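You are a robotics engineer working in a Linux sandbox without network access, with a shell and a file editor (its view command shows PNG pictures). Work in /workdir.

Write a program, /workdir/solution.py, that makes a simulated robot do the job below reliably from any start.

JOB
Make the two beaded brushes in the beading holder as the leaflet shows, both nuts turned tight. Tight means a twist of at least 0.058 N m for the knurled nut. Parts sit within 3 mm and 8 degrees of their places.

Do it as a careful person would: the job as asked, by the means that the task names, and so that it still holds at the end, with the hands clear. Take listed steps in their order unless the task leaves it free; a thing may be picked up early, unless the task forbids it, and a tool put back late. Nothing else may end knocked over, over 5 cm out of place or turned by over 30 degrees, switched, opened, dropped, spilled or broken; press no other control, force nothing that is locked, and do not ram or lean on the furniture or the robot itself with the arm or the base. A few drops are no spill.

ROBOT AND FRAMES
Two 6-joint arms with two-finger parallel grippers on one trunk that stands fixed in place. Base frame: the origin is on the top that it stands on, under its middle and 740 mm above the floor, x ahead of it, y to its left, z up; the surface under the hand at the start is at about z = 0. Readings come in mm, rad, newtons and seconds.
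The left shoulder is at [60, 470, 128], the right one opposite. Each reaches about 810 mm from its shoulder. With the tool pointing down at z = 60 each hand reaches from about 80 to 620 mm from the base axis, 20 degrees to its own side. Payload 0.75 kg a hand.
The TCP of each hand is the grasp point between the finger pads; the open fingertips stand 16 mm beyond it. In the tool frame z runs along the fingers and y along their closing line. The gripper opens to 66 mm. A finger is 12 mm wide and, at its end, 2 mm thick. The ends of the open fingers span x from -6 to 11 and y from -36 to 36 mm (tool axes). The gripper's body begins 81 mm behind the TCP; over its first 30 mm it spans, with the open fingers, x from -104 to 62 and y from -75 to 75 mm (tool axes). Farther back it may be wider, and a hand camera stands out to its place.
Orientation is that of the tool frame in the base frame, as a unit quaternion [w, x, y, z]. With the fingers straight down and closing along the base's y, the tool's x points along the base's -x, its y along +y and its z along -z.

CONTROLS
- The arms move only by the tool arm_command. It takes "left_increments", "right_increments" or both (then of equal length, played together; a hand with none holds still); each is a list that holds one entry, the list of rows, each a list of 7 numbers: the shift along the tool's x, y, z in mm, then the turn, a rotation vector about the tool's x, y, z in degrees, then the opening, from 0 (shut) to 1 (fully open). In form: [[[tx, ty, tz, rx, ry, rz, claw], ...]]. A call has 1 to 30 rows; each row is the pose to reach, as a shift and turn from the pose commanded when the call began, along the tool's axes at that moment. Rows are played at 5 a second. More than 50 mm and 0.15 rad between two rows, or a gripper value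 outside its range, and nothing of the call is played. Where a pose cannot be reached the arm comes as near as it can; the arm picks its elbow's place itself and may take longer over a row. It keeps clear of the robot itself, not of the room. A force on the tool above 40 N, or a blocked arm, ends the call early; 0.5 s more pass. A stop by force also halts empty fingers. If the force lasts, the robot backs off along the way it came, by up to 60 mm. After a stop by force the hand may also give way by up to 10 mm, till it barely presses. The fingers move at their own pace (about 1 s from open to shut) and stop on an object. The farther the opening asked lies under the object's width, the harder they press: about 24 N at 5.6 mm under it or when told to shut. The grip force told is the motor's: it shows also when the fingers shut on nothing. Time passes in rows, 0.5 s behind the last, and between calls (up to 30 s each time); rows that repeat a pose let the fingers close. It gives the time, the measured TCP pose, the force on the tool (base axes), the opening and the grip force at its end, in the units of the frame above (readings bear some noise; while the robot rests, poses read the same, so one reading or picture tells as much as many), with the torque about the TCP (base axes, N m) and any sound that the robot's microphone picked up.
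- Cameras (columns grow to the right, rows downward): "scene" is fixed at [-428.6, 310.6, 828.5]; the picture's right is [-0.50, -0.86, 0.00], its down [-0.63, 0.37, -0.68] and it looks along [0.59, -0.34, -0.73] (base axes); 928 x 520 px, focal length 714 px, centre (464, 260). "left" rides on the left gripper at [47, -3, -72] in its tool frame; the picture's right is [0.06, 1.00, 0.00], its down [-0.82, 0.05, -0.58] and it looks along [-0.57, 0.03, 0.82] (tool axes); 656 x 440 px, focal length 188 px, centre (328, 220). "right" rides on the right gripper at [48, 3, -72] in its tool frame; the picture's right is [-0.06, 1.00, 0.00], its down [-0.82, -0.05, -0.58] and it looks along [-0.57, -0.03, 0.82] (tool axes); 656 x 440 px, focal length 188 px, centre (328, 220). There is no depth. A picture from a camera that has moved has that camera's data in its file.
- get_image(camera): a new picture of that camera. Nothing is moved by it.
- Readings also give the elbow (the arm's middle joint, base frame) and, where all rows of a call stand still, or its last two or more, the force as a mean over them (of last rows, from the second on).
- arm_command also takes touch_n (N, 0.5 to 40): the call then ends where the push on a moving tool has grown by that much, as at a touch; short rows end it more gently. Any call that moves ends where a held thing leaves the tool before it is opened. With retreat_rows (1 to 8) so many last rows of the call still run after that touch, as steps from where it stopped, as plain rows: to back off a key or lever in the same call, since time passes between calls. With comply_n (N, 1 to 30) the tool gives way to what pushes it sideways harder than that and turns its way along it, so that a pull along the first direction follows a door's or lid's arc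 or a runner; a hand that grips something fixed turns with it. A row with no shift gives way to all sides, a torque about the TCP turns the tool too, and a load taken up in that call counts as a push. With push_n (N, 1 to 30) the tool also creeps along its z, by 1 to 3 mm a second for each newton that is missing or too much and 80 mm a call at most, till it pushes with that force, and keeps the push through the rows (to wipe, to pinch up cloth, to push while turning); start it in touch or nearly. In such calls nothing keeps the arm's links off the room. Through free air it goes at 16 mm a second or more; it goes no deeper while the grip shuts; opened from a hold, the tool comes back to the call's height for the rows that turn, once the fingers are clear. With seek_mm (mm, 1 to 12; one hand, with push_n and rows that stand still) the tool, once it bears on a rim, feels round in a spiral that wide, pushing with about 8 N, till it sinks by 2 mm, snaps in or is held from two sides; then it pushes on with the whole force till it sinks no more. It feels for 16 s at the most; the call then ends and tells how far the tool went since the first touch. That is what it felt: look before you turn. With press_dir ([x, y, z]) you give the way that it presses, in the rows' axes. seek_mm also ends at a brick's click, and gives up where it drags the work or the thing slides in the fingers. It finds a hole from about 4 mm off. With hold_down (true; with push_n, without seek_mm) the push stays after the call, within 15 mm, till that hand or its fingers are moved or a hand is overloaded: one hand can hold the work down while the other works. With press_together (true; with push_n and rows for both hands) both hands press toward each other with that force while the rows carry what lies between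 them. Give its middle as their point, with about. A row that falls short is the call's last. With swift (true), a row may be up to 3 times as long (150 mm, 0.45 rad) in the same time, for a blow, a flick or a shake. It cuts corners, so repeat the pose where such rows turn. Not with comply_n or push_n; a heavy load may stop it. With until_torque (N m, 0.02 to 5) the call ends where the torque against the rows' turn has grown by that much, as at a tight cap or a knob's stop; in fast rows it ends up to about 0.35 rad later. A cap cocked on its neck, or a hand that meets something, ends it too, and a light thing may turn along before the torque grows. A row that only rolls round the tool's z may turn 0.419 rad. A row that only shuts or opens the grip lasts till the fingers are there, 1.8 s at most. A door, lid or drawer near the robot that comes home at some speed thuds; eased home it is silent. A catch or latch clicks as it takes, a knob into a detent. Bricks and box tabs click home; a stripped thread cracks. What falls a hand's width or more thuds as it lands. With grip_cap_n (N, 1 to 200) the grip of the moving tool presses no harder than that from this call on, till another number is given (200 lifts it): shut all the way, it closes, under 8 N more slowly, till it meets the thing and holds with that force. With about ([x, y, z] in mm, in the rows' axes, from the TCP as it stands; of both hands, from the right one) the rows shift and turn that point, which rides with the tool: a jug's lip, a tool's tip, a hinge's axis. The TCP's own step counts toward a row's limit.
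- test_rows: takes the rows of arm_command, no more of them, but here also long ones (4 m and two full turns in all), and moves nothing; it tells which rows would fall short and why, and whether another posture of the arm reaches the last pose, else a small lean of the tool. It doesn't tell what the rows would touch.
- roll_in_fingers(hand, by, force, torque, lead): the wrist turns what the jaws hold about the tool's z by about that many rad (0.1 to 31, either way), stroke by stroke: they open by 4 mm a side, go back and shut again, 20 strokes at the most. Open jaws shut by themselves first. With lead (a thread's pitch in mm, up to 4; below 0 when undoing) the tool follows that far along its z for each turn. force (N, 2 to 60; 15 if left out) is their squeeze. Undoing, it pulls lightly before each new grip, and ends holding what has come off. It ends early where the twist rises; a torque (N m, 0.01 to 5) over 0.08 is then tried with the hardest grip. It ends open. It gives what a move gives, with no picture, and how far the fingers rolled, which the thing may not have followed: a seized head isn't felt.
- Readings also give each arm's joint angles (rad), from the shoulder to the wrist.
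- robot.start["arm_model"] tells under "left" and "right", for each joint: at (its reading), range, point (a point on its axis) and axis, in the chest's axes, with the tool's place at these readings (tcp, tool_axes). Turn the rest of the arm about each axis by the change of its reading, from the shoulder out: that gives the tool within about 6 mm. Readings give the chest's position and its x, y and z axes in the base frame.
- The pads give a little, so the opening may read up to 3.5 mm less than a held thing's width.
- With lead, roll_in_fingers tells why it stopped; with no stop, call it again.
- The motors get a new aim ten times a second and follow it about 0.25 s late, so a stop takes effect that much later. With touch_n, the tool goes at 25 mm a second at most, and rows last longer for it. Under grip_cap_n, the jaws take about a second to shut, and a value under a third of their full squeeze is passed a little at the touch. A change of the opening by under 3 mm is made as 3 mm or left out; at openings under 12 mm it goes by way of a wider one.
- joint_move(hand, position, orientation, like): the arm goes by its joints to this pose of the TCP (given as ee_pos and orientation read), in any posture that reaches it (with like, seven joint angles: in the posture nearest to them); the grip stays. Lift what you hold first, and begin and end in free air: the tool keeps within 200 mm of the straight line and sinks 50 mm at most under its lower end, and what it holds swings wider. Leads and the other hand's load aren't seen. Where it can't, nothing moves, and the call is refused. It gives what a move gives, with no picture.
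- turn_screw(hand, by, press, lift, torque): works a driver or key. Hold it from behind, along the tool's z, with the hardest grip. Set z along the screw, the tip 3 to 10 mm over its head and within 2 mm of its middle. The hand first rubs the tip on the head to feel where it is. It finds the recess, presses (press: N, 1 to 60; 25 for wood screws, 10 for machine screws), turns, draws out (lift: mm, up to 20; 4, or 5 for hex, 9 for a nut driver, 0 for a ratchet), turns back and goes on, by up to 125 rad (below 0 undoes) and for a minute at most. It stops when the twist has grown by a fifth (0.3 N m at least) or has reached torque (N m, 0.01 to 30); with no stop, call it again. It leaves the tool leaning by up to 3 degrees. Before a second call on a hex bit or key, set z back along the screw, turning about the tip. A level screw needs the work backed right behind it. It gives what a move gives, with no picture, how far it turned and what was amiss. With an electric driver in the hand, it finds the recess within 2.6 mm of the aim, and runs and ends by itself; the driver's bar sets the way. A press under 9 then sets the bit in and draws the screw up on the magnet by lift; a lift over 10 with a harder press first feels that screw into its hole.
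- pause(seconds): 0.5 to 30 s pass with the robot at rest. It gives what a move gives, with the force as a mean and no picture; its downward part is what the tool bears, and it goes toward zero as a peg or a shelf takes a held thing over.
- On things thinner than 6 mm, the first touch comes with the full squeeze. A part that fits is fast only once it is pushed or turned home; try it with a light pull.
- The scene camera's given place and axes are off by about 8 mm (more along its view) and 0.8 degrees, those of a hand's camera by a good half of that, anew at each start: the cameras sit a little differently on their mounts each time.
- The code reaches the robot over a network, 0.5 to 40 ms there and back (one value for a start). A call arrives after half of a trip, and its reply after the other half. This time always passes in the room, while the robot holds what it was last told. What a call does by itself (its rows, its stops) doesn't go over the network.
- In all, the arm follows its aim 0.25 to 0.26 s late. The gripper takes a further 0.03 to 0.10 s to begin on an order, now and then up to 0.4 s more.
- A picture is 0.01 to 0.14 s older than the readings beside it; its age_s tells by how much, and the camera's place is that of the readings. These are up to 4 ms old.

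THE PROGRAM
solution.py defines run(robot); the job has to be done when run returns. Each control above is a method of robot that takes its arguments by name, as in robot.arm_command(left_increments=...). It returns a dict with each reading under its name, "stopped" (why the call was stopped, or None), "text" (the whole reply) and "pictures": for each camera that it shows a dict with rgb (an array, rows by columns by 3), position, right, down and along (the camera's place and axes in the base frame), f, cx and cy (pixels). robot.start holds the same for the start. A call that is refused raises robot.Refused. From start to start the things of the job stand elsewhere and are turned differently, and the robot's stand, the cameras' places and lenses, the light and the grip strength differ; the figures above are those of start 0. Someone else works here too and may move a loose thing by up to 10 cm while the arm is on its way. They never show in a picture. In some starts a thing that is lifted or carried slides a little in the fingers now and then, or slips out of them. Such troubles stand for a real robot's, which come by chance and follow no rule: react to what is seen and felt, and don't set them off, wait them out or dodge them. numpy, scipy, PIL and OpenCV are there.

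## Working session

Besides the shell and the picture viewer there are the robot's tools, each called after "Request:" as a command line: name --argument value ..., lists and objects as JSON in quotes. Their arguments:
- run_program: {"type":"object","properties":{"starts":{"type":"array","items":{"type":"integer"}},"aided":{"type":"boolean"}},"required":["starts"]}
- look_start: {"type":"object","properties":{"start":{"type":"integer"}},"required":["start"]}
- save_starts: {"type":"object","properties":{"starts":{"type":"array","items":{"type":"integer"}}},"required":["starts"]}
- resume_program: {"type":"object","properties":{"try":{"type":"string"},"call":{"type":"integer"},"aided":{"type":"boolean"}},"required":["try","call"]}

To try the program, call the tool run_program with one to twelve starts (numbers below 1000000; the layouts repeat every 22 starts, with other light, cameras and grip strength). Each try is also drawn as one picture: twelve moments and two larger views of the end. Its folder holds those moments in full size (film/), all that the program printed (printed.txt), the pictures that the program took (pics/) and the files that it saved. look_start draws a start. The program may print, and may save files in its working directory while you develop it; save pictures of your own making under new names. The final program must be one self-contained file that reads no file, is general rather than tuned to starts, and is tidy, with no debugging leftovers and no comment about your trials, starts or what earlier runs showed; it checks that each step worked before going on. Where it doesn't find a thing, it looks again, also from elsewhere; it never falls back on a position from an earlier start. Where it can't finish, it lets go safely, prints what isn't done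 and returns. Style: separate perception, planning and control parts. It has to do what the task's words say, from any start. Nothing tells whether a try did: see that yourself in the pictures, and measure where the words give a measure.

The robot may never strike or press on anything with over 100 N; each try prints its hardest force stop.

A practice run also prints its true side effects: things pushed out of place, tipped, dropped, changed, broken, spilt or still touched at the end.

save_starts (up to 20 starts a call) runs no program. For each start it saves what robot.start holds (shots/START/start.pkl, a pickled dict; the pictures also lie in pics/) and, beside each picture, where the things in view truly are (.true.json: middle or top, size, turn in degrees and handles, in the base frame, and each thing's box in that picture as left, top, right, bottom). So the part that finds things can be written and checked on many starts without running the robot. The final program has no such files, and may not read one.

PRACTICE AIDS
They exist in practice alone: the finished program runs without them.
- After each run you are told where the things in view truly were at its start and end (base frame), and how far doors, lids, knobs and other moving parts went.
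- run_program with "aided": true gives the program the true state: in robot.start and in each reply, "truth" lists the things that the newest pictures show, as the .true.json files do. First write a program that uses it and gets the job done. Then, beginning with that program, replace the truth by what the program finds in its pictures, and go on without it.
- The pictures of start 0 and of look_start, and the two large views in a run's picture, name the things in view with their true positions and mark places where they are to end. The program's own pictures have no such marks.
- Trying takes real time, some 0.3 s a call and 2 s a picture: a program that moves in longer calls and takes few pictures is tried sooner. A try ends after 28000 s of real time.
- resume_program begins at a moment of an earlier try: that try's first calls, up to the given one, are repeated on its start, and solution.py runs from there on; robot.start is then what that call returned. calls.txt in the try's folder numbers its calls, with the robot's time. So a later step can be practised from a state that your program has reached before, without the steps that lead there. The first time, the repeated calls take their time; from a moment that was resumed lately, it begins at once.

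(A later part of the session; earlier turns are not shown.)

```bash
cd /workdir && cat src/50_control.py src/60_bench.py src/62_finder.py
```

```text
# ======================================================================================================
# CONTROL
# ======================================================================================================

class Interrupted(Trouble):
    """A move has ended before its goal."""


def reading_pose(reading, hand):
    pose = shift(*reading[f"{hand}_ee_pos"])
    pose[:3, :3] = Rotation.from_quat(np.roll(reading[f"{hand}_orientation"], -1)).as_matrix()
    return pose


def timed(chain, postures, speed):
    """Rows along a dense path, at a share of the top speed, with a soft start and a soft end."""
    steps = gap(*(chain.tool(part) for part in (postures[:-1], postures[1:])))
    progress = np.r_[0, np.cumsum(np.maximum(length(steps[:, :3]) / 40, length(steps[:, 3:]) / 0.12) / speed + 1e-9)]
    count = int(np.ceil(progress[-1] + min(1.6, progress[-1])))
    pace = np.minimum(1, 0.35 * np.minimum(np.arange(count), np.arange(count)[::-1]) + 0.3)
    while progress[-1] > pace.sum():
        pace = np.insert(pace, len(pace) // 2, pace.max())
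    marks = np.cumsum(pace) / pace.sum() * progress[-1]
    return np.stack([np.interp(marks, progress, column) for column in postures.T], axis=-1)


class Arm:
    """Moves one arm by its true joint angles. Each joint rests short of its aim, by its sag and by its
    friction against the way it last went; the aim leads by that much, and what is left is learnt."""
    SAG = np.array([0.0, 3.6e-3, 3.0e-3, 0.0, 0.0, 0.0])
    FRICTION = np.array([3.5e-3, 10e-3, 9e-3, 6e-3, 6e-3, 6e-3])
    LOADED_FRICTION = np.array([0.0, 1.3e-3, 1.0e-3, 0.0, 0.0, 0.0])
    STILL = 0.9e-3
    FRICTION_FORCE = 9.0

    def __init__(self, robot, name):
        self.robot, self.name = robot, name
        start = robot.start
        self.nominal = Chain(start["arm_model"][name], start["chest position"][Z])
        given_seat = inverse(reading_pose(start, name)) @ picture_pose(start["pictures"][name])
        self.calibration = Calibration(self.nominal, given_seat)
        self.chain = self.calibration.chain
        self.table_colour = None
        self.learnt = np.zeros((3, 6))
        self.way = np.zeros(6, int)
        self.take_reading(start)
        self.opening, self.load = self.width, NO_LOAD
        self.aim, self.aim_is_known = self.read, False

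    def take_reading(self, reply):
        """The joint angles are refined by the TCP's place, which is told more finely."""
        self.reply = {key: value for key, value in reply.items() if key != "pictures"}
        joints = np.array(reply[f"{self.name}_joint angles"])[JOINTS]
        position, jacobian = slopes(lambda q: place(self.nominal.tool(q)), joints)
        self.read = joints + np.linalg.pinv(jacobian) @ (reply[f"{self.name}_ee_pos"] - position)
        self.width = reply[f"{self.name}_grip_width"]

    @property
    def joints(self):
        return self.read + self.calibration.error(self.read)

    @property
    def tool(self):
        return self.chain.tool(self.joints)

    def call(self, control, **arguments):
        try:
            reply = getattr(self.robot, control)(**arguments)
        except self.robot.Refused as refusal:
            raise Interrupted(f"{control} was refused") from refusal
        self.take_reading(reply)
        return reply

    def look(self):
        picture = self.robot.get_image(camera=self.name)["pictures"][self.name]
        view = View.of(picture, self.calibration.camera(self.read), self.table_colour)
        self.table_colour = view.table
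        return view

    def lead(self, joints, way):
        weight = self.chain.weight(joints)
        friction = self.FRICTION + self.LOADED_FRICTION * np.abs(weight)
        return -self.SAG * weight + way * friction + self.learnt[way, np.arange(6)]

    def lose_aim(self):
        self.aim, self.aim_is_known = self.read, False
        self.way = np.zeros(6, int)

    def restore_aim(self):
        """In free air: commands a pose outright, so that increments count from a known one again."""
        if not self.aim_is_known:
            aim = self.read + self.lead(self.read, self.way)
            pose = self.nominal.tool(aim)
            with suppress(Interrupted):
                self.call("joint_move", hand=self.name, position=place(pose).tolist(),
                          orientation=np.roll(Rotation.from_matrix(pose[:3, :3]).as_quat(), 1).tolist(),
                          like=np.insert(aim, 2, 0.0).tolist())
                self.aim, self.aim_is_known = aim, True

    def increments(self, aims, base):
        steps = gap(self.chain.tool(base), self.chain.tool(aims))
        for before, step in zip(steps, steps[1:]):
            other_way = step[3:] - 2 * np.pi * unit(step[3:])
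            step[3:] = min((step[3:], other_way), key=lambda spin: length(spin - before[3:]))
        claw = np.full(len(steps), np.clip(self.opening / FULL_OPENING, 0, 1))
        return {f"{self.name}_increments": [np.c_[steps[:, :3], steps[:, 3:] / DEG, claw].tolist()]}

    def send(self, aims, **options):
        """Plays rows of aims, each call of them within half a turn of its start."""
        aims = self.within_row_limits(aims)
        for part in np.array_split(aims, (len(aims) - 1) // 24 + 1):
            self.play(part, **options)

    def play(self, aims, **options):
        reply = self.call("arm_command", **self.increments(aims, self.aim), **options)
        self.aim = aims[-1]
        if reply["stopped"] or "out of reach" in reply["text"]:
            self.lose_aim()
            raise Interrupted(reply["stopped"] or "out of reach")

    def within_row_limits(self, aims):
        rows = [self.aim]
        for aim in aims:
            step = gap(*self.chain.tool(np.array([rows[-1], aim])))
            count = int(max(length(step[:3]) / 47, length(step[3:]) / 0.14)) + 1
            rows.extend(np.linspace(rows[-1], aim, count + 1)[1:])
        return np.array(rows[1:])

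    def follow(self, postures, learn=True, **options):
        """Plays one row for each posture. Leave learn off where the tool may touch something."""
        wanted = self.calibration.as_read(postures)
        ways, anchor, way = [], self.read.copy(), np.zeros(6, int)
        for row in wanted:
            moves = np.abs(row - anchor) > self.STILL
            way = np.where(moves, np.sign(row - anchor), way).astype(int)
            anchor = np.where(moves, row, anchor)
            ways.append(way)
        self.send(wanted + self.lead(wanted, np.array(ways)), **options)
        self.way = way
        if learn and self.aim_is_known and not self.bears:
            self.learnt[way, np.arange(6)] += np.clip(wanted[-1] - self.read, -0.012, 0.012) * np.abs(way) * (0.8 if len(postures) < 3 else 0.3)
            self.learnt[0] = self.learnt[1:].mean(axis=0)

    def travel(self, path, speed=1.0):
        self.restore_aim()
        legs = [timed(self.chain, between(a, b, 4.0), speed) for a, b in zip(path, path[1:])]
        self.follow(np.vstack(legs))

    def glide(self, goal, speed=0.4, learn=True, **options):
        """Takes the tool straight to a pose."""
        postures = straight(self.chain, self.tool, goal)
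        if np.isnan(postures).any() or np.abs(np.diff(postures, axis=0)).max() > 0.5:
            raise Interrupted("out of reach")
        self.follow(timed(self.chain, postures, speed), learn, **options)

    def miss(self, goal):
        """How far the fingertips are from where a pose puts them, in base axes."""
        return (carry(goal, [FINGERTIP]) - carry(self.tool, [FINGERTIP]))[0]

    @property
    def bears(self):
        """Whether something under the tool pushes harder than the joints' friction could feign."""
        return self.reply[f"{self.name}_wrist_force"][Z] > self.FRICTION_FORCE

    def ease_off(self):
        """Takes the push off a tool that bears on something."""
        self.follow(self.chain.solve(shift(z=0.8) @ self.tool)[None], learn=False)

    def settle(self, goal, across=0.6, upright=1.5, tries=5):
        """Corrects the tool until it is at a pose or bears on something; tells whether it got there."""
        for attempt in range(tries + 1):
            miss = self.miss(goal)
            if self.bears and miss[Z] < -0.3:
                self.ease_off()
                return False
            if length(miss[:2]) <= across and abs(miss[Z]) <= upright:
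                return True
            if attempt < tries:
                self.follow(self.chain.solve(goal)[None])
        return False

    def grip(self, opening, **options):
        """Sets the opening and waits for the fingers; gives the width that they come to."""
        self.opening = opening
        self.send(self.aim[None], **options)
        return self.width

    @property
    def wrist(self):
        """The last joint's angle, counted clockwise as seen along the fingers."""
        return self.chain.mirror * self.read[5]

    def roll(self, angle, per_row=0.4, **options):
        """Turns the last joint alone, clockwise as seen along the fingers."""
        spin = np.zeros(6)
        spin[5] = self.chain.mirror * angle
        aims = np.linspace(self.aim, self.aim + spin, int(abs(angle) / per_row) + 2)[1:]
        self.way = np.where(spin == 0, self.way, np.sign(spin)).astype(int)
        self.play(aims, **options)

    def twist(self):
        """The torque that the tool meets against a clockwise turn, with the wrist's friction in it."""
        return -np.dot(self.reply[f"{self.name}_moment"], axis_of(self.tool, Z))

    def refuses(self, postures):
        """Whether the robot itself would fall short on a way through these postures."""
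        aims = self.calibration.as_read(postures)
        return "fall short" in str(self.robot.test_rows(**self.increments(aims, self.aim)))
# ======================================================================================================
# JOB: getting about and getting to know the table
# ======================================================================================================

# Along the station toward the arm, the TCP's height, the yaw from the arm's own heading, and the tilt.
CALIBRATION_VIEWS = [(along, height, yaw * DEG, tilt * DEG) for along, height, yaw, tilt in (
    (230, 210, 0, -10), (230, 150, 70, -15), (150, 160, 140, -10), (60, 170, 70, 5), (30, 180, 0, -5),
    (170, 130, 0, 25), (130, 150, -70, 10), (120, 170, -130, -10), (150, 150, 0, -30), (260, 80, 0, 0))]
VIEW_SHIFTS = np.array(sorted(grid((0, -30, 30, -60, 60), (0, -40, 40), (0, 30, 60, 100)), key=length))


class Bench:
    """The two arms and the layout. One arm moves at a time, while the other is parked."""

    def __init__(self, robot):
        self.robot = robot
        self.arms = {name: Arm(robot, name) for name in ("left", "right")}
        self.layout = self.planner = None

    def other(self, arm):
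        return next(each for each in self.arms.values() if each is not arm)

    def space(self, arm):
        other = self.other(arm)
        solids = self.layout.solids() + arm_solids(other.chain, other.joints)
        return Space(arm.chain, solids, max(arm.opening, arm.width), arm.load)

    def drive(self, arm, posture):
        for margin, speed in ((22.0, 1.0), (13.0, 0.6)) if np.isfinite(posture).all() else ():
            path = plan_path(self.space(arm), arm.joints, posture, margin)
            if path is not None:
                arm.travel(path, speed * (0.8 if len(arm.load) else 1.0))
                return
        raise Interrupted(f"the {arm.name} arm finds no way")

    def is_parked(self, arm):
        return length((arm.joints - parking(arm.chain)) * JOINT_LEVERS) < 60

    def park(self, arm):
        if not self.is_parked(arm):
            self.drive(arm, parking(arm.chain))

    def go(self, arm, posture):
        self.park(self.other(arm))
        self.drive(arm, posture)

    def rise(self, arm):
        """Draws the hand straight up until it has room, or as far as that helps."""
        lifts = shift(z=np.arange(0, 101, 10.0)) @ arm.tool
        room = self.space(arm).clearance(arm.chain.solve(lifts))
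        arm.glide(lifts[np.argmax(np.minimum(room, 35))], 0.3, learn=False)

    def find_furniture(self):
        """Sets up the layout from the scene camera; tells whether the picture bore it out well."""
        picture = self.robot.get_image(camera="scene")["pictures"]["scene"]
        scene = View.of(picture, picture_pose(picture))
        station, station_support = find_station([scene])
        leaflet, _ = find_leaflet(scene, station)
        self.layout = Layout(station, leaflet, [arm.chain.shoulder for arm in self.arms.values()])
        self.planner = Planner(self.layout, {name: arm.chain for name, arm in self.arms.items()})
        return station_support > 0.55

    def survey(self):
        """Finds the station and calibrates the arms on it; gives the pictures taken meanwhile."""
        if not self.find_furniture():
            for arm in self.arms.values():
                self.park(arm)
            if not self.find_furniture():
                raise Trouble("the holder can't be found")
        surveyor = Surveyor(self.layout.station, {name: arm.calibration for name, arm in self.arms.items()})
        shots = [(arm, *shot) for arm in self.arms.values() for shot in self.calibrate(arm, surveyor)]
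        for arm, joints_read, view in shots:
            view.pose = arm.calibration.camera(joints_read)
        return [view for _, _, view in shots]

    def calibrate(self, arm, surveyor):
        """Looks at the station from several postures and yields the joints' readings with the pictures."""
        side = np.sign(carry(inverse(self.layout.station), [arm.chain.shoulder])[0, Y])
        self.park(self.other(arm))
        for extra_height in (0, 40):
            for along, height, yaw, tilt in CALIBRATION_VIEWS:
                middle = carry(self.layout.station, [(0, side * along, height + extra_height)])[0]
                yaw = heading(middle - arm.chain.shoulder) + np.sign(arm.chain.shoulder[Y]) * yaw
                postures = arm.chain.solve(tool_down(middle + VIEW_SHIFTS, yaw, tilt))
                roomy = self.space(arm).clearance(postures) > 40
                if not roomy.any():
                    continue
                try:
                    self.drive(arm, postures[np.argmax(roomy)])
                except Interrupted:
                    continue
                view = arm.look()
                fix = fix_camera(view, *surveyor.expect(arm.name, arm.read), True)
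                if fix:
                    surveyor.add(arm.name, arm.read, fix)
                    self.layout.station = surveyor.station()
                yield arm.read, view
            if surveyor.count(arm.name) >= 7:
                return
        raise Trouble(f"the {arm.name} camera can't make out the holder")
# ======================================================================================================
# JOB: looking for things
# ======================================================================================================

class Finder:
    """Keeps the stock up to date with the hands' cameras."""
    CLOSE, WIDE = 140.0, 200.0

    def __init__(self, bench, views):
        self.bench, self.layout, self.stock = bench, bench.layout, bench.layout.stock
        self.coverage = Coverage(self.layout)
        self.focus = place(self.layout.station)
        self.take_in(views)

    def take_in(self, views):
        screens = self.layout.screens()
        self.stock.update(views, self.layout.station, screens)
        for view in views:
            self.coverage.add(view, screens)

    def look_at(self, spot, distance, wanted_slant, earlier=()):
        """A picture of a spot from another side than the earlier views; None if no arm can take one."""
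        options = []
        for name, arm in self.bench.arms.items():
            postures, costs = self.bench.planner.viewpoints(
                name, arm.opening, spot, distance, wanted_slant, [view.eye for view in earlier])
            costs = costs + length((postures - arm.joints) * JOINT_LEVERS) / 60 + length(spot - arm.chain.shoulder) / 12
            options += [(cost, arm, posture) for cost, posture in zip(costs, postures)]
        for _, arm, posture in sorted(options, key=lambda option: option[0])[:12:4]:
            try:
                self.bench.go(arm, posture)
            except Interrupted:
                continue
            return arm.look()
        return None

    def inspect(self, thing):
        """Looks closely at what lies where a thing was seen, and enters that in its place."""
        tint, spot, views, showing, match = thing.kind.tint, thing.mark, [], [], None
        for wanted_slant in np.array((20, 35, 35)) * DEG:
            view = self.look_at(spot, self.CLOSE * (1.25 if thing.kind.shape is BRUSH else 1), wanted_slant, views)
            if view is None:
                break
            views.append(view)
            spot, is_shown = spot_of(view, tint, spot, self.layout.station, self.layout.screens())
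            if is_shown:
                showing.append(view)
                match = identify(showing, tint, spot, self.layout.station)
            if is_certain(match, len(showing)) or (not showing and len(views) == 2):
                break
        self.stock.forget(thing)
        if match:
            self.stock.enter(Thing(match.kind, match.pose, match.score, self.CLOSE, inspected=True))
        else:
            self.stock.refuted.append((tint, spot))
        self.take_in(views)
        return self.stock.at(match.pose) if match else None

    def search(self, radius=np.inf):
        """Takes one look at the unseen part of the table round the focus; tells whether any was left."""
        spot = self.coverage.next_spot(self.focus, radius)
        if spot is not None:
            view = self.look_at(spot, self.WIDE, 15 * DEG)
            self.take_in([view] if view else [])
            self.coverage.mark(spot, 25 if view else 60, True)
        return spot is not None

    def miss(self, spot):
        """Takes note that a thing has gone from a place, so that the search begins anew there."""
        self.focus = spot
        self.coverage.mark(spot, np.inf, False)
        self.stock.refuted.clear()

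    def locate(self, kind):
        """A thing of this kind, just inspected."""
        for _ in range(2):
            for _ in range(70):
                candidates = self.stock.of_kind(kind) or self.stock.mistakable_for(kind)
                if candidates:
                    thing = self.inspect(candidates[0])
                    if thing and thing.kind is kind:
                        return thing
                    if thing is None and candidates[0].inspected:
                        self.miss(candidates[0].middle)
                elif not self.search():
                    break
            self.miss(self.focus)
            for thing in self.stock.things:
                thing.inspected = False
        raise Trouble(f"no {kind.name} can be found")

    def is_mounted(self, side, level, view=None):
        """Whether the part that belongs at this seat is there; a picture at hand is tried first."""
        stack, views = self.layout.stack(side), []
        spot = place(self.layout.seat(side, 0)) + (stack_height(side, level + 1) + 6) * UP
        for _ in range(3):
            view = view or self.look_at(spot, 150, 25 * DEG, views)
            if view is None:
                break
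            if stack.has(view, level):
                return True
            views, view = views + [view], None
        return False

    def lifts_stack(self, arm, side):
        """Raises a hand a little, and tells whether the brush under it has come along."""
        before = arm.look()
        arm.glide(shift(z=13) @ arm.tool, 0.2, learn=False)
        return self.layout.stack(side).comes_along(before, arm.look())

    def cube_skew(self, side):
        """How far a mounted cube is turned from square with the holder."""
        stack, views = self.layout.stack(side), []
        for _ in range(4):
            view = self.look_at(place(stack.seat(CUBE_LEVELS[side])), 105, 50 * DEG, views)
            if view is None:
                break
            views.append(view)
            match = stack.cube_match(views[-2:])
            if len(views) > 1 and match.outline > 0.45:
                return stack.skew(match)
        raise Trouble(f"the cube on the {side} brush can't be made out")
```

```bash
cd /workdir && cat src/64_handling.py src/35_stack.py
```

```text
# ======================================================================================================
# JOB: handling one thing
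# ======================================================================================================

class Lost(Trouble):
    """A thing isn't where it was, or has left the fingers."""


PROBE_OFFSETS = [(0, 0)] * 2 + [(radius * np.cos(angle), radius * np.sin(angle)) for radius, angles in (
    (2.2, (0, 180, 90, 270)), (4.4, (0, 180, 45, 225, 135, 315))) for angle in np.array(angles) * DEG]
STROKE = 5.5


class Handling:
    """Takes a thing with one arm and brings it to a target."""

    def __init__(self, bench, finder, thing, transfer):
        self.bench, self.finder, self.layout = bench, finder, bench.layout
        self.thing, self.kind, self.shape = thing, thing.kind, thing.kind.shape
        self.arm, self.held, self.target = bench.arms[transfer.hand], transfer.held, transfer.target
        self.width = self.view = self.shown = None

    # ---- taking

    def take(self):
        arm, opening = self.arm, self.shape.width + FINGER_ROOM
        arm.opening = opening + 8
        self.bench.go(arm, arm.chain.solve(shift(z=HOVER) @ self.thing.pose @ inverse(self.held)))
        pose = self.confirm()
        take, floor = pose @ inverse(self.held), self.layout.floor(place(pose))
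        space = self.bench.planner.space(arm.name, opening, self.thing)
        if np.isinf(take_costs(space, take[None], floor))[0] or arm.refuses(arm.chain.solve(take[None])):
            raise Interrupted("the way down isn't free")
        arm.opening = opening
        arm.glide(shift(z=12) @ take)
        arm.settle(shift(z=12) @ take, 1.2, 3.0, tries=2)
        arm.glide(take, 0.2)
        if not arm.settle(take, 1.0, 1.0, tries=3) and length(arm.miss(take)) > 4:
            raise Interrupted("the fingers don't get down beside it")
        self.grip(pose, floor)
        arm.glide(shift(z=HOVER) @ take)
        self.check()

    def confirm(self):
        """The thing's pose as the last look before the grasp shows it."""
        view, thing = self.arm.look(), self.thing
        match = find_again(view, thing.kind, thing.pose, self.layout.floor(thing.middle))
        if match is None:
            self.layout.stock.forget(thing)
        self.finder.take_in([view])
        if match is None:
            raise Lost(f"the {thing.kind.name} isn't where it was")
        thing.pose = match.pose
        return match.pose

    def grip(self, pose, floor):
        """Shuts the fingers on the thing, and looks where it has rolled to between them."""
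        arm = self.arm
        self.held = as_gripped(self.held, inverse(arm.tool) @ pose)
        self.layout.stock.forget(self.thing)
        width = arm.grip(0.0)
        if not max(self.shape.width - 8, 1) < width < self.shape.width + 8:
            raise Lost(f"the fingers have missed the {self.kind.name}")
        self.width = width
        self.check()
        match = refit([self.view], self.kind, arm.tool @ self.held, floor)
        if match.outline > 0.45 and self.shape is not BRUSH:
            self.held = as_gripped(self.held, inverse(arm.tool) @ match.pose)

    @property
    def was_taken(self):
        return self.width is not None

    @property
    def is_holding(self):
        return self.was_taken and self.arm.opening == 0 and self.arm.width > 0.45 * self.width

    def feel(self):
        if not self.is_holding:
            raise Lost(f"the {self.kind.name} has slipped out of the fingers")

    def check(self):
        """Makes sure that the thing is still held, and follows it where it has slid."""
        self.feel()
        self.view = self.arm.look()
        view = self.view.seen_from(self.arm.tool)
        shown = find_held(view, self.kind, self.held)
        if self.shown is None:
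            self.shown = shown
        elif shown is not None and has_slid(view, self.shape, self.shown, shown):
            print(f"The {self.kind.name} has slid in the fingers.")
            change = shown @ inverse(self.shown) if self.shape in (NUT, BRUSH) else shift(*place(shown) - place(self.shown))
            self.held, self.shown = as_gripped(self.held, change @ self.held), shown
        self.arm.load = load_balls(self.shape, self.held)

    # ---- bringing

    def best_put(self, wrist=None):
        """The tool's pose at the target for the thing as it is held, with the wrist near an angle."""
        arm = self.arm
        space = self.bench.planner.space(arm.name, self.shape.width + RELEASE_ROOM, self.target.side)
        puts, costs = self.target.puts(space, self.held)
        turns = np.abs(np.nan_to_num(arm.chain.mirror * arm.chain.solve(puts)[:, 5]) - (arm.wrist if wrist is None else wrist))
        if np.isinf(costs.min()):
            raise Trouble(f"the {self.kind.name} lies badly in the fingers")
        return puts[np.argmin(costs + turns * (1.5 if wrist is None else 40))]

    def bring(self, wrist=None):
        """Carries the thing to the top of the straight way down and gives its own pose at that way's end."""
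        for _ in range(4):
            put, held = self.best_put(wrist), self.held
            self.bench.go(self.arm, self.arm.chain.solve(shift(z=self.target.descent) @ put))
            self.check()
            if length(gap(held, self.held)[3:]) < 5 * DEG:
                return put @ held
        raise Trouble(f"the {self.kind.name} keeps sliding in the fingers")

    def tool_for(self, pose, height=0.0):
        """The tool's pose that has the thing at a height over a pose."""
        return shift(z=height) @ pose @ inverse(self.held)

    def let_go(self, put):
        """Opens the fingers, wide where there is room so that nothing clings to them, and draws them up."""
        self.arm.grip(self.width + RELEASE_ROOM + (18 if self.target.side else 8 if self.shape is BRUSH else 1))
        self.arm.load = NO_LOAD
        self.arm.glide(shift(z=self.target.descent + 5) @ put, 0.5)

    def set_down(self):
        goal = self.bring()
        self.arm.glide(self.tool_for(goal, 8))
        self.arm.glide(self.tool_for(goal, 0.3), 0.15, learn=False)
        self.feel()
        self.let_go(self.tool_for(goal))
        self.layout.stock.enter(Thing(self.kind, goal, 1.0, Finder.CLOSE, inspected=True))

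    # ---- mounting

    def mount(self, side, level):
        """Puts a brush into its socket, slides a bead down its rod, or starts a nut on it."""
        if self.shape is BRUSH:
            self.slide_home(shift(z=-0.5) @ self.feel_in(self.bring(), HEAD_LENGTH, 22, 15))
        elif self.shape is NUT:
            self.start_nut(side, ROD_TIP - stack_height(side, level))
        else:
            goal = self.in_line(self.bring(), level)
            self.slide_home(shift(z=0.5) @ self.feel_in(goal, ROD_TIP - stack_height(side, level), 9, 5))

    def in_line(self, goal, level):
        """A goal on a rod, corrected across the view by where the last picture shows the part beneath."""
        cover = carry(self.arm.tool @ self.held, 1.15 * self.shape.corners)
        offset, across = self.layout.stack(self.target.side).offset(self.view, level - 1, cover), axis_of(self.arm.tool, Y)
        return shift(*0.8 * (offset @ across) * across) @ goal

    def feel_in(self, goal, mouth, depth, least):
        """Lowers the thing by a depth past the height at which it meets the socket or the rod, at one
        place after another, till it sinks in by the least depth. Gives the goal that is in line."""
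        arm, forward = self.arm, turn(Z, heading(np.cross(axis_of(self.arm.tool, Y), UP)))
        for offset in PROBE_OFFSETS:
            if self.shape is NUT and (slant(-axis_of(self.held, Z)) > 4 * DEG or length(place(self.held)[:2]) > 3):
                break
            aim = shift(*place(forward @ shift(*offset))) @ goal
            arm.glide(self.tool_for(aim, mouth + 6), 0.2)
            arm.settle(self.tool_for(aim, mouth + 6))
            if self.sinks(self.tool_for(aim, mouth), depth, least):
                return aim
            arm.glide(self.tool_for(aim, mouth + 8), 0.2, learn=False)
            self.check()
        arm.glide(self.tool_for(goal, self.target.descent), 0.3, learn=False)
        raise Trouble(f"the {self.kind.name} doesn't go in as it is held")

    def sinks(self, top, depth, least):
        """Whether the tool gets down from a pose by the least depth. One that lags but meets no force is
        sent farther."""
        for reach in (depth, depth + 4):
            self.arm.glide(shift(z=-reach) @ top, 0.1, learn=False)
            self.feel()
            if self.arm.miss(top)[Z] > least:
                return True
            if self.arm.bears:
                break
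        return False

    def slide_home(self, goal):
        put = self.tool_for(goal)
        self.arm.glide(put, 0.25, learn=False)
        if self.arm.miss(put)[Z] < -8:
            self.arm.glide(shift(z=self.target.descent) @ put, 0.3, learn=False)
            raise Trouble(f"the {self.kind.name} sticks on its way down")
        self.let_go(put)

    def start_nut(self, side, tip):
        """Turns the nut onto the thread, and lets go of it only when it holds under a light pull."""
        arm = self.arm
        for _ in range(3):
            self.feel_in(self.in_line(self.bring(wrist=-STROKE / 2), NUT_LEVEL), tip, 7, 2.7)
            arm.roll(STROKE / 2 - arm.wrist, 0.25)
            turned = arm.tool
            if self.finder.lifts_stack(arm, side):
                arm.glide(turned, 0.15, learn=False)
                self.let_go(turned)
                return
            self.check()
            arm.glide(shift(z=22) @ turned, 0.3)
        raise Trouble("the nut doesn't catch the thread")

    # ---- after a trouble

    def back_off(self):
        """Raises the hand, and puts the thing down in a free place if it is still held."""
        arm = self.arm
        for _ in range(3):
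            with suppress(Trouble):
                if not self.is_holding:
                    arm.load = NO_LOAD
                    arm.grip(max(arm.opening, self.shape.width + RELEASE_ROOM))
                self.bench.rise(arm)
                if self.is_holding:
                    self.target = self.bench.planner.refuge(arm.name, self.kind, self.held, arm.tool, self.finder.coverage.shown)
                    self.set_down()
                return
        if self.is_holding:
            self.lower_and_open()

    def lower_and_open(self):
        """Leaves the thing on whatever is right under it."""
        arm, pose = self.arm, self.arm.tool @ self.held
        with suppress(Interrupted):
            arm.glide(shift(z=self.shape.reach_down(pose) - pose[Z, 3]) @ arm.tool, 0.12, learn=False, touch_n=12)
        self.finder.miss(place(pose))
        self.let_go(arm.tool)
# ======================================================================================================
# PERCEPTION: what stands in the holder
# ======================================================================================================

@dataclass
class Stack:
    """The brush and the parts on it, at one side of a station."""
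    station: np.ndarray
    side: str

    def seat(self, level):
        return self.station @ seat(self.side, level)

    def shown(self, level):
        """What shows of a thing at its seat: of a brush its collar, and of a bead no bore."""
        kind, piece = RECIPE[self.side][level], 0 if level else 2
        return Kind(kind.name, replace(kind.shape, pieces=(kind.shape.pieces[piece],), mouths=()), (kind.tints[piece],))

    def has(self, view, level):
        """Whether a picture shows this level's part. Silver and white may look dark or glaring, but they
        hide the golden things and the wood beneath them."""
        kind = self.shown(level)
        pose = fit_shape([view], kind, self.seat(level), (1, 1, 1, 0.003, 0.003, 0.2)).pose
        colours = Colours(sample(view.colour, view.project(carry(pose, inner_points(kind.shape.corners)))))
        if kind.tint == "pale":
            return np.mean(colours.are("golden") | colours.backdrop | colours.black) < 0.3
        return np.mean(colours.are(kind.tint)) > 0.4

    def offset(self, view, level, cover):
        """How far a picture shows this level's part from its seat; a held thing's corners cover some of it."""
        match = fit_shape([view], self.shown(level), self.seat(level), (2, 2, 0.3, 0.003, 0.003, 0.2), covers=[cover])
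        offset = place(match.pose) - place(self.seat(level))
        return offset * (match.outline > 0.4 and length(offset) < 3.5)

    def comes_along(self, before, after):
        """Whether the beads have moved with the camera from one picture to the next, rather than stayed."""
        foot = place(self.seat(0))
        facing = on_table(*foot[:2], heading(before.eye - foot), foot[Z])
        points = carry(facing, grid(9, (-4, -2, 0, 2, 4), np.arange(0, stack_height(self.side, NUT_LEVEL) - 6, 1.5)))
        colours = sample(before.colour, before.project(points))
        moved, stayed = (contrast(colours, sample(after.colour, view.project(points))).mean() for view in (before, after))
        return moved < stayed

    def cube_match(self, views):
        """The best fit of the cube, of which the parts above it hide some."""
        level = CUBE_LEVELS[self.side]
        covers = [carry(self.seat(upper), 1.12 * self.shown(upper).shape.corners) for upper in range(level + 1, NUT_LEVEL + 1)]
        matches = [fit_shape(views, self.shown(level), pose, (1.5, 1.5, 1, 0.01, 0.01, 0.15), None, (4, 3, 2), covers)
                   for pose in self.seat(level) @ turn(Z, np.arange(-30, 46, 15) * DEG)]
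        return max(matches, key=lambda match: match.outline)

    def skew(self, match):
        """How far a fitted cube is turned from square with the holder, anticlockwise from above."""
        return wrap(heading(axis_of(inverse(self.station) @ match.pose, X)), 90 * DEG)
```

```bash
cd /workdir && for s in 12 13 15 19 20 21 16; do echo "#### $s"; grep -n "cube [0-9]\|== cube turning\|twists\|  roll" runs/024_start$s/log.txt | grep -v inspect | grep -v "again\|held\|mounted" | grep "cube turning\|cube 3\|cube 2\|twists" | awk '!/cube 2/ || (++n%2==0)' | cut -c1-190 | tail -22; done
```

```text
#### 12
175:[480 718s] == cube turning ('left', np.float64(-0.20943951023931956), 0.19198621771937624) None
177:[499 739s] twists True 0.02 [0.01, 0.02, 0.04, 0.09, 0.06, 0.11, 0.18, 0.19] 9
182:[513 764s] cube 2 skew -21.3 o 0.65 [('pink ', 76, 6), ('white', 108, -18), ('knurl', 144, 36)]
183:[513 764s] == cube turning ('left', np.float64(-0.22689280275926288), 0.19198621771937624) None
185:[533 786s] twists True 0.02 [-0.04, 0.05, 0.04, 0.06, 0.1, 0.06, 0.12, 0.23] 9
190:[547 810s] cube 2 skew -21.2 o 0.61 [('pink ', 76, 7), ('white', 108, -18), ('knurl', 144, 36)]
191:[547 810s] == cube turning ('left', np.float64(-0.22689280275926288), 0.19198621771937624) None
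193:[564 829s] twists True 0.02 [0.06, 0.07, 0.04, 0.1, 0.1, 0.08, 0.1, 0.23] 9
198:[578 853s] cube 2 skew -22.2 o 0.62 [('pink ', 76, 7), ('white', 108, -17), ('knurl', 144, 36)]
225:[677 1006s] twists True 0.014 [-0.0, 0.02, 0.03, 0.08, 0.11, 0.08, 0.13, 0.15] 14
230:[691 1037s] cube 2 skew 7.3 o 0.49 [('brown', 76, 1), ('teal ', 80, 10), ('knurl', 144, 9)]
231:[691 1037s] == cube turning ('right', 0.36651914291880916, 0.19198621771937624) ('right', 1, '[161.3 -96.6  92.5] yaw 21 slant 50')
237:[742 1106s] twists True 0.014 [0.09, 0.08, 0.07, 0.1, 0.08, 0.13, 0.14, 0.18] 22
242:[755 1135s] cube 2 skew 11.3 o 0.44 [('brown', 76, 0), ('teal ', 80, 9), ('knurl', 144, 4)]
243:[755 1135s] == cube turning ('right', 0.3490658503988659, 0.19198621771937624) ('right', 1, '[161.2 -96.5  92.5] yaw 20 slant 50')
249:[802 1198s] twists True 0.014 [0.03, 0.05, 0.06, 0.08, 0.07, 0.09, 0.12, 0.15] 21
254:[815 1229s] cube 2 skew 8.6 o 0.37 [('brown', 76, 0), ('teal ', 80, 8), ('knurl', 144, 14)]
256:[827 1245s] twists True 0.014 [0.03, 0.03, 0.09, 0.12, 0.16] 5
261:[841 1276s] cube 2 skew -2.1 o 0.53 [('brown', 76, -3), ('teal ', 80, 5), ('knurl', 144, 3)]
262:[841 1276s] == cube turning ('right', np.float64(0.3490658503988659), 0.19198621771937624) ('right', 1, '[161.2 -96.5  92.5] yaw 20 slant 50')
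268:[892 1345s] twists True 0.014 [0.07, 0.05, 0.09, 0.04, 0.1, 0.11, 0.12, 0.13] 20
273:[906 1378s] cube 2 skew 7.4 o 0.51 [('brown', 76, 1), ('teal ', 80, 9), ('knurl', 144, 17)]
#### 13
154:[395 642s] twists True 0.016 [0.01, 0.02, 0.0, 0.02, 0.02, 0.14, 0.17, 0.18] 11
159:[408 665s] cube 2 skew -13.4 o 0.48 [('pink ', 76, 1), ('white', 108, -6), ('knurl', 144, -7)]
161:[420 680s] twists True 0.016 [0.0, 0.03, 0.01, 0.19, 0.15, 0.17] 6
166:[433 703s] cube 2 skew -5.3 o 0.51 [('pink ', 76, 3), ('white', 108, -4), ('knurl', 144, -13)]
200:[548 902s] twists True -0.004 [0.01, 0.03, 0.04, 0.03, 0.04, 0.11, 0.12, 0.12] 14
205:[563 941s] cube 2 skew 26.1 o 0.46 [('brown', 76, 2), ('teal ', 80, 21), ('knurl', 144, 20)]
206:[563 941s] == cube turning ('right', 0.5585053606381855, 0.19198621771937624) ('right', 5, '[168.    1.6  92.5] yaw 122 slant 50')
212:[617 1013s] twists True -0.004 [0.04, 0.05, 0.03, 0.1, 0.08, 0.09, 0.1, 0.13] 25
217:[632 1049s] cube 2 skew 16.2 o 0.46 [('brown', 76, 0), ('teal ', 80, 16), ('knurl', 144, 18)]
218:[632 1049s] == cube turning ('right', 0.47123889803846897, 0.19198621771937624) ('right', 5, '[167.4   1.3  92.5] yaw 117 slant 50')
224:[687 1127s] twists True -0.004 [0.04, 0.07, 0.04, 0.07, 0.08, 0.11, 0.11, 0.12] 25
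229:[702 1162s] cube 2 skew 15.2 o 0.45 [('brown', 76, 2), ('teal ', 80, 17), ('knurl', 144, 21)]
230:[702 1162s] == cube turning ('right', 0.4886921905584123, 0.19198621771937624) ('right', 5, '[167.5   1.3  92.5] yaw 118 slant 50')
236:[755 1240s] twists True -0.004 [0.07, 0.08, 0.07, 0.09, 0.08, 0.11, 0.1, 0.12] 24
241:[770 1275s] cube 2 skew 15.3 o 0.47 [('brown', 76, 0), ('teal ', 80, 13), ('knurl', 144, 22)]
242:[770 1275s] == cube turning ('right', 0.4188790204786391, 0.19198621771937624) ('right', 5, '[167.1   1.1  92.5] yaw 114 slant 50')
248:[828 1355s] twists True -0.004 [0.06, 0.08, 0.06, 0.05, 0.06, 0.13, 0.11, 0.09] 24
253:[843 1390s] cube 2 skew 14.8 o 0.44 [('brown', 76, -1), ('teal ', 80, 7), ('knurl', 144, 23)]
#### 15
150:[409 592s] twists True 0.014 [-0.01, 0.02, 0.02, 0.02, 0.05, 0.14, 0.16, 0.18] 11
155:[423 615s] cube 2 skew 21.9 o 0.61 [('pink ', 76, 1), ('white', 108, 22), ('knurl', 144, -35)]
156:[423 615s] == cube turning ('left', 0.5759586531581287, 0.19198621771937624) ('left', 0, '[171.5  -2.1 114.4] yaw 33 slant 50')
162:[473 684s] twists True 0.014 [0.09, 0.07, 0.08, 0.02, 0.04, 0.07, 0.14, 0.16] 21
167:[487 709s] cube 2 skew 19.7 o 0.52 [('pink ', 76, 1), ('white', 108, 17), ('knurl', 144, -29)]
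168:[487 709s] == cube turning ('left', 0.4886921905584123, 0.19198621771937624) ('left', 0, '[172.1  -3.  114.4] yaw 28 slant 50')
174:[542 781s] twists True 0.014 [-0.03, 0.01, 0.05, 0.06, 0.07, 0.09, 0.17, 0.15] 20
179:[556 806s] cube 2 skew 22.1 o 0.46 [('pink ', 76, 1), ('white', 108, 16), ('knurl', 144, -25)]
180:[556 806s] == cube turning ('left', 0.47123889803846897, 0.19198621771937624) ('left', 0, '[172.2  -3.2 114.4] yaw 27 slant 50')
186:[610 878s] twists True 0.014 [0.04, 0.03, 0.08, 0.07, 0.13, 0.09, 0.13, 0.16] 24
191:[624 902s] cube 2 skew 6.7 o 0.32 [('pink ', 76, 1), ('white', 108, 13), ('knurl', 144, -26)]
192:[624 902s] == cube turning ('left', 0.4188790204786391, 0.19198621771937624) ('left', 0, '[172.4  -3.7 114.4] yaw 24 slant 50')
198:[683 976s] twists True 0.014 [0.05, 0.02, 0.09, 0.1, 0.07, 0.13, 0.1, 0.2] 25
203:[697 1000s] cube 2 skew 5.1 o 0.35 [('pink ', 76, 1), ('white', 108, 10), ('knurl', 144, -29)]
272:[897 1324s] twists True 0.001 [0.02, 0.11, 0.08, 0.04, 0.04, 0.04, 0.11, 0.17] 15
277:[911 1354s] cube 2 skew -13.3 o 0.55 [('brown', 76, 0), ('teal ', 80, -13), ('knurl', 144, -14)]
278:[911 1354s] == cube turning ('right', -0.03490658503988661, 0.19198621771937624) ('right', 1, '[154.4 -92.3  92.5] yaw -2 slant 50')
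284:[970 1425s] twists True 0.001 [0.07, 0.05, 0.08, 0.11, 0.07, 0.08, 0.09, 0.15] 26
289:[984 1459s] cube 2 skew -0.0 o 0.41 [('brown', 76, 2), ('teal ', 80, 0), ('knurl', 144, -9)]
#### 19
146:[367 553s] twists True 0.032 [0.07, 0.05, 0.04, 0.0, 0.1, 0.15, 0.13, 0.16] 12
151:[379 576s] cube 2 skew -21.5 o 0.59 [('pink ', 76, 1), ('white', 108, -16), ('knurl', 144, 44)]
152:[379 576s] == cube turning ('left', -0.08726646259971649, 0.19198621771937624) ('left', 1, '[162.   91.4 120.5] yaw -5 slant 50')
158:[432 640s] twists True 0.032 [0.03, 0.07, 0.06, 0.1, 0.09, 0.14, 0.15, 0.15] 24
163:[445 666s] cube 2 skew 3.5 o 0.48 [('pink ', 76, 1), ('white', 108, 0), ('knurl', 144, 43)]
190:[540 830s] twists True 0.013 [0.02, 0.02, 0.02, 0.02, 0.0, 0.12, 0.16, 0.1] 11
195:[554 862s] cube 2 skew -24.2 o 0.46 [('brown', 76, 2), ('teal ', 80, -25), ('knurl', 144, -28)]
196:[554 862s] == cube turning ('right', -0.24434609527920614, 0.19198621771937624) None
198:[572 882s] twists True 0.013 [0.01, 0.04, 0.04, 0.05, 0.02, 0.12, 0.2, 0.19] 8
203:[587 922s] cube 2 skew -18.9 o 0.47 [('brown', 76, 7), ('teal ', 80, -19), ('knurl', 144, -29)]
204:[587 922s] == cube turning ('right', np.float64(-0.2443460952792062), 0.19198621771937624) None
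206:[604 941s] twists True 0.013 [0.05, 0.04, 0.0, 0.05, 0.01, -0.0, 0.18, 0.19] 9
211:[618 975s] cube 2 skew -18.0 o 0.52 [('brown', 76, 7), ('teal ', 80, -19), ('knurl', 144, -33)]
212:[618 975s] == cube turning ('right', np.float64(-0.2443460952792062), 0.19198621771937624) None
214:[632 991s] twists True 0.013 [-0.03, 0.01, 0.03, -0.01, 0.15, 0.14, 0.12] 7
219:[647 1032s] cube 2 skew -20.9 o 0.47 [('brown', 76, 8), ('teal ', 80, -18), ('knurl', 144, -32)]
220:[647 1032s] == cube turning ('right', np.float64(-0.22689280275926288), 0.19198621771937624) None
222:[663 1048s] twists True 0.013 [0.03, 0.07, 0.06, 0.04, 0.14, 0.2] 6
227:[678 1089s] cube 2 skew -18.1 o 0.50 [('brown', 76, 8), ('teal ', 80, -19), ('knurl', 144, -33)]
#### 20
169:[492 708s] twists True 0.017 [0.04, 0.06, 0.07, 0.09, 0.11, 0.11, 0.11, 0.16] 21
174:[505 733s] cube 2 skew 10.2 o 0.51 [('pink ', 76, 1), ('white', 108, 10), ('knurl', 144, -30)]
175:[505 733s] == cube turning ('left', 0.36651914291880916, 0.19198621771937624) ('left', 0, '[172.3  -2.7 114.4] yaw 21 slant 50')
181:[556 802s] twists True 0.017 [0.03, 0.05, 0.06, 0.08, 0.09, 0.12, 0.11, 0.18] 20
186:[570 828s] cube 2 skew 10.3 o 0.51 [('pink ', 76, 2), ('white', 108, 11), ('knurl', 144, -24)]
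187:[570 828s] == cube turning ('left', 0.3839724354387525, 0.19198621771937624) ('left', 0, '[172.3  -2.5 114.4] yaw 22 slant 50')
193:[622 897s] twists True 0.017 [0.02, 0.08, 0.09, 0.1, 0.11, 0.11, 0.13, 0.15] 22
198:[636 923s] cube 2 skew 9.8 o 0.52 [('pink ', 76, 1), ('white', 108, 10), ('knurl', 144, -33)]
199:[636 923s] == cube turning ('left', 0.36651914291880916, 0.19198621771937624) ('left', 0, '[172.3  -2.7 114.4] yaw 21 slant 50')
205:[696 998s] twists True 0.017 [0.04, 0.09, 0.06, 0.09, 0.08, 0.1, 0.1, 0.18] 21
210:[710 1023s] cube 2 skew 11.3 o 0.51 [('pink ', 76, 1), ('white', 108, 9), ('knurl', 144, -27)]
237:[791 1172s] twists True -0.003 [0.01, -0.01, -0.0, -0.0, -0.04, 0.08, 0.11, 0.16] 11
242:[805 1205s] cube 2 skew 21.2 o 0.51 [('brown', 76, 1), ('teal ', 80, 23), ('knurl', 144, 18)]
243:[805 1205s] == cube turning ('right', 0.593411945678072, 0.19198621771937624) ('right', 1, '[155.9 -94.9  92.5] yaw 34 slant 50')
249:[853 1272s] twists True -0.003 [0.04, 0.08, -0.01, 0.05, 0.04, 0.1, 0.08, 0.14] 19
254:[867 1304s] cube 2 skew 17.4 o 0.47 [('brown', 76, 1), ('teal ', 80, 20), ('knurl', 144, 28)]
255:[867 1304s] == cube turning ('right', 0.5410520681182421, 0.19198621771937624) ('right', 1, '[155.7 -94.6  92.5] yaw 31 slant 50')
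261:[925 1377s] twists True -0.003 [0.0, 0.03, 0.05, 0.03, 0.08, 0.11, 0.09, 0.11] 26
266:[939 1412s] cube 2 skew 8.6 o 0.26 [('brown', 76, 1), ('teal ', 80, 15), ('knurl', 144, 34)]
267:[939 1412s] == cube turning ('right', 0.45378560551852565, 0.19198621771937624) ('right', 1, '[155.4 -94.1  92.5] yaw 26 slant 50')
273:[1000 1488s] twists True -0.003 [0.04, -0.0, 0.05, 0.06, 0.05, 0.08, 0.13, 0.12] 29
278:[1014 1522s] cube 2 skew -0.4 o 0.32 [('brown', 76, 2), ('teal ', 80, -1), ('knurl', 144, 21)]
#### 21
244:[620 1092s] twists True -0.005 [-0.02, -0.0, -0.01, 0.01, -0.01, 0.12, 0.14, 0.14] 11
249:[634 1114s] cube 2 skew 14.5 o 0.55 [('pink ', 76, 0), ('white', 108, 17), ('knurl', 144, -15)]
250:[634 1114s] == cube turning ('left', 0.4886921905584123, 0.19198621771937624) ('left', 0, '[123.7  -2.4 119.1] yaw -152 slant 60')
256:[690 1192s] twists True -0.005 [0.01, 0.05, 0.06, 0.06, 0.08, 0.1, 0.1, 0.11] 21
261:[704 1217s] cube 2 skew 21.9 o 0.61 [('pink ', 76, 4), ('white', 108, 19), ('knurl', 144, -3)]
262:[704 1217s] == cube turning ('left', 0.5235987755982989, 0.19198621771937624) ('left', 0, '[123.6  -2.1 119.1] yaw -150 slant 60')
268:[767 1300s] twists True -0.005 [0.03, 0.0, 0.02, 0.06, 0.06, 0.08, 0.13, 0.15] 28
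273:[779 1322s] cube 2 skew 16.4 o 0.56 [('pink ', 76, 2), ('white', 108, 16), ('knurl', 144, -10)]
274:[779 1322s] == cube turning ('left', 0.47123889803846897, 0.19198621771937624) ('left', 0, '[123.8  -2.5 119.1] yaw -153 slant 60')
280:[844 1411s] twists True -0.005 [0.07, 0.04, 0.08, 0.07, 0.09, 0.07, 0.12, 0.16] 28
285:[856 1434s] cube 2 skew 13.5 o 0.56 [('pink ', 76, 0), ('white', 108, 13), ('knurl', 144, -14)]
286:[856 1434s] == cube turning ('left', 0.4188790204786391, 0.19198621771937624) ('left', 0, '[124.   -2.9 119.1] yaw -156 slant 60')
292:[920 1520s] twists True -0.005 [0.1, 0.08, 0.02, 0.02, 0.04, 0.1, 0.12, 0.11] 29
297:[932 1542s] cube 2 skew 13.7 o 0.52 [('pink ', 76, 1), ('white', 108, 13), ('knurl', 144, -15)]
324:[1014 1692s] twists True 0.013 [-0.01, 0.01, 0.02, 0.0, 0.02, 0.12, 0.16, 0.2] 11
329:[1028 1723s] cube 2 skew 3.0 o 0.40 [('brown', 76, 1), ('teal ', 80, -4), ('knurl', 144, 23)]
#### 16
157:[456 649s] twists True 0.039 [0.02, 0.01, 0.07, 0.05, 0.02, 0.11, 0.17, 0.19] 11
162:[469 672s] cube 2 skew -10.5 o 0.57 [('pink ', 76, 1), ('white', 108, -9), ('knurl', 144, -31)]
163:[469 672s] == cube turning ('left', 0.034906585039886584, 0.19198621771937624) ('left', 4, '[174.2  -8.2 114.4] yaw 2 slant 50')
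169:[533 749s] twists True 0.039 [0.07, 0.07, 0.08, 0.14, 0.14, 0.13, 0.14, 0.19] 28
174:[546 772s] cube 2 skew -2.8 o 0.35 [('pink ', 76, 1), ('white', 108, 1), ('knurl', 144, -35)]
201:[642 933s] twists True 0.002 [-0.02, -0.0, 0.01, 0.01, 0.03, 0.1, 0.14, 0.14] 11
206:[656 963s] cube 2 skew 6.9 o 0.53 [('brown', 76, 2), ('teal ', 80, 12), ('knurl', 144, -26)]
207:[656 963s] == cube turning ('right', 0.4014257279586958, 0.19198621771937624) ('right', 1, '[156.5 -95.4  92.5] yaw 23 slant 50')
213:[709 1028s] twists True 0.002 [0.04, 0.05, 0.04, 0.08, 0.04, 0.11, 0.14, 0.1] 23
218:[722 1059s] cube 2 skew 4.5 o 0.49 [('brown', 76, 0), ('teal ', 80, 7), ('knurl', 144, -19)]
220:[734 1073s] twists True 0.002 [0.04, 0.1, 0.1, 0.12] 4
225:[748 1105s] cube 2 skew -4.4 o 0.56 [('brown', 76, -2), ('teal ', 80, 5), ('knurl', 144, -25)]
226:[748 1105s] == cube turning ('right', np.float64(0.34033920413889424), 0.19198621771937624) ('right', 1, '[156.3 -95.   92.5] yaw 20 slant 50')
232:[810 1178s] twists True 0.002 [0.05, 0.08, 0.13, 0.09, 0.08, 0.09, 0.13, 0.12] 29
237:[824 1211s] cube 2 skew 4.9 o 0.43 [('brown', 76, 2), ('teal ', 80, 6), ('knurl', 144, -25)]
239:[841 1233s] twists True 0.002 [-0.01, 0.04, -0.01, 0.15, 0.18, 0.14] 6
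244:[855 1263s] cube 2 skew -7.7 o 0.53 [('brown', 76, -2), ('teal ', 80, 2), ('knurl', 144, -39)]
```

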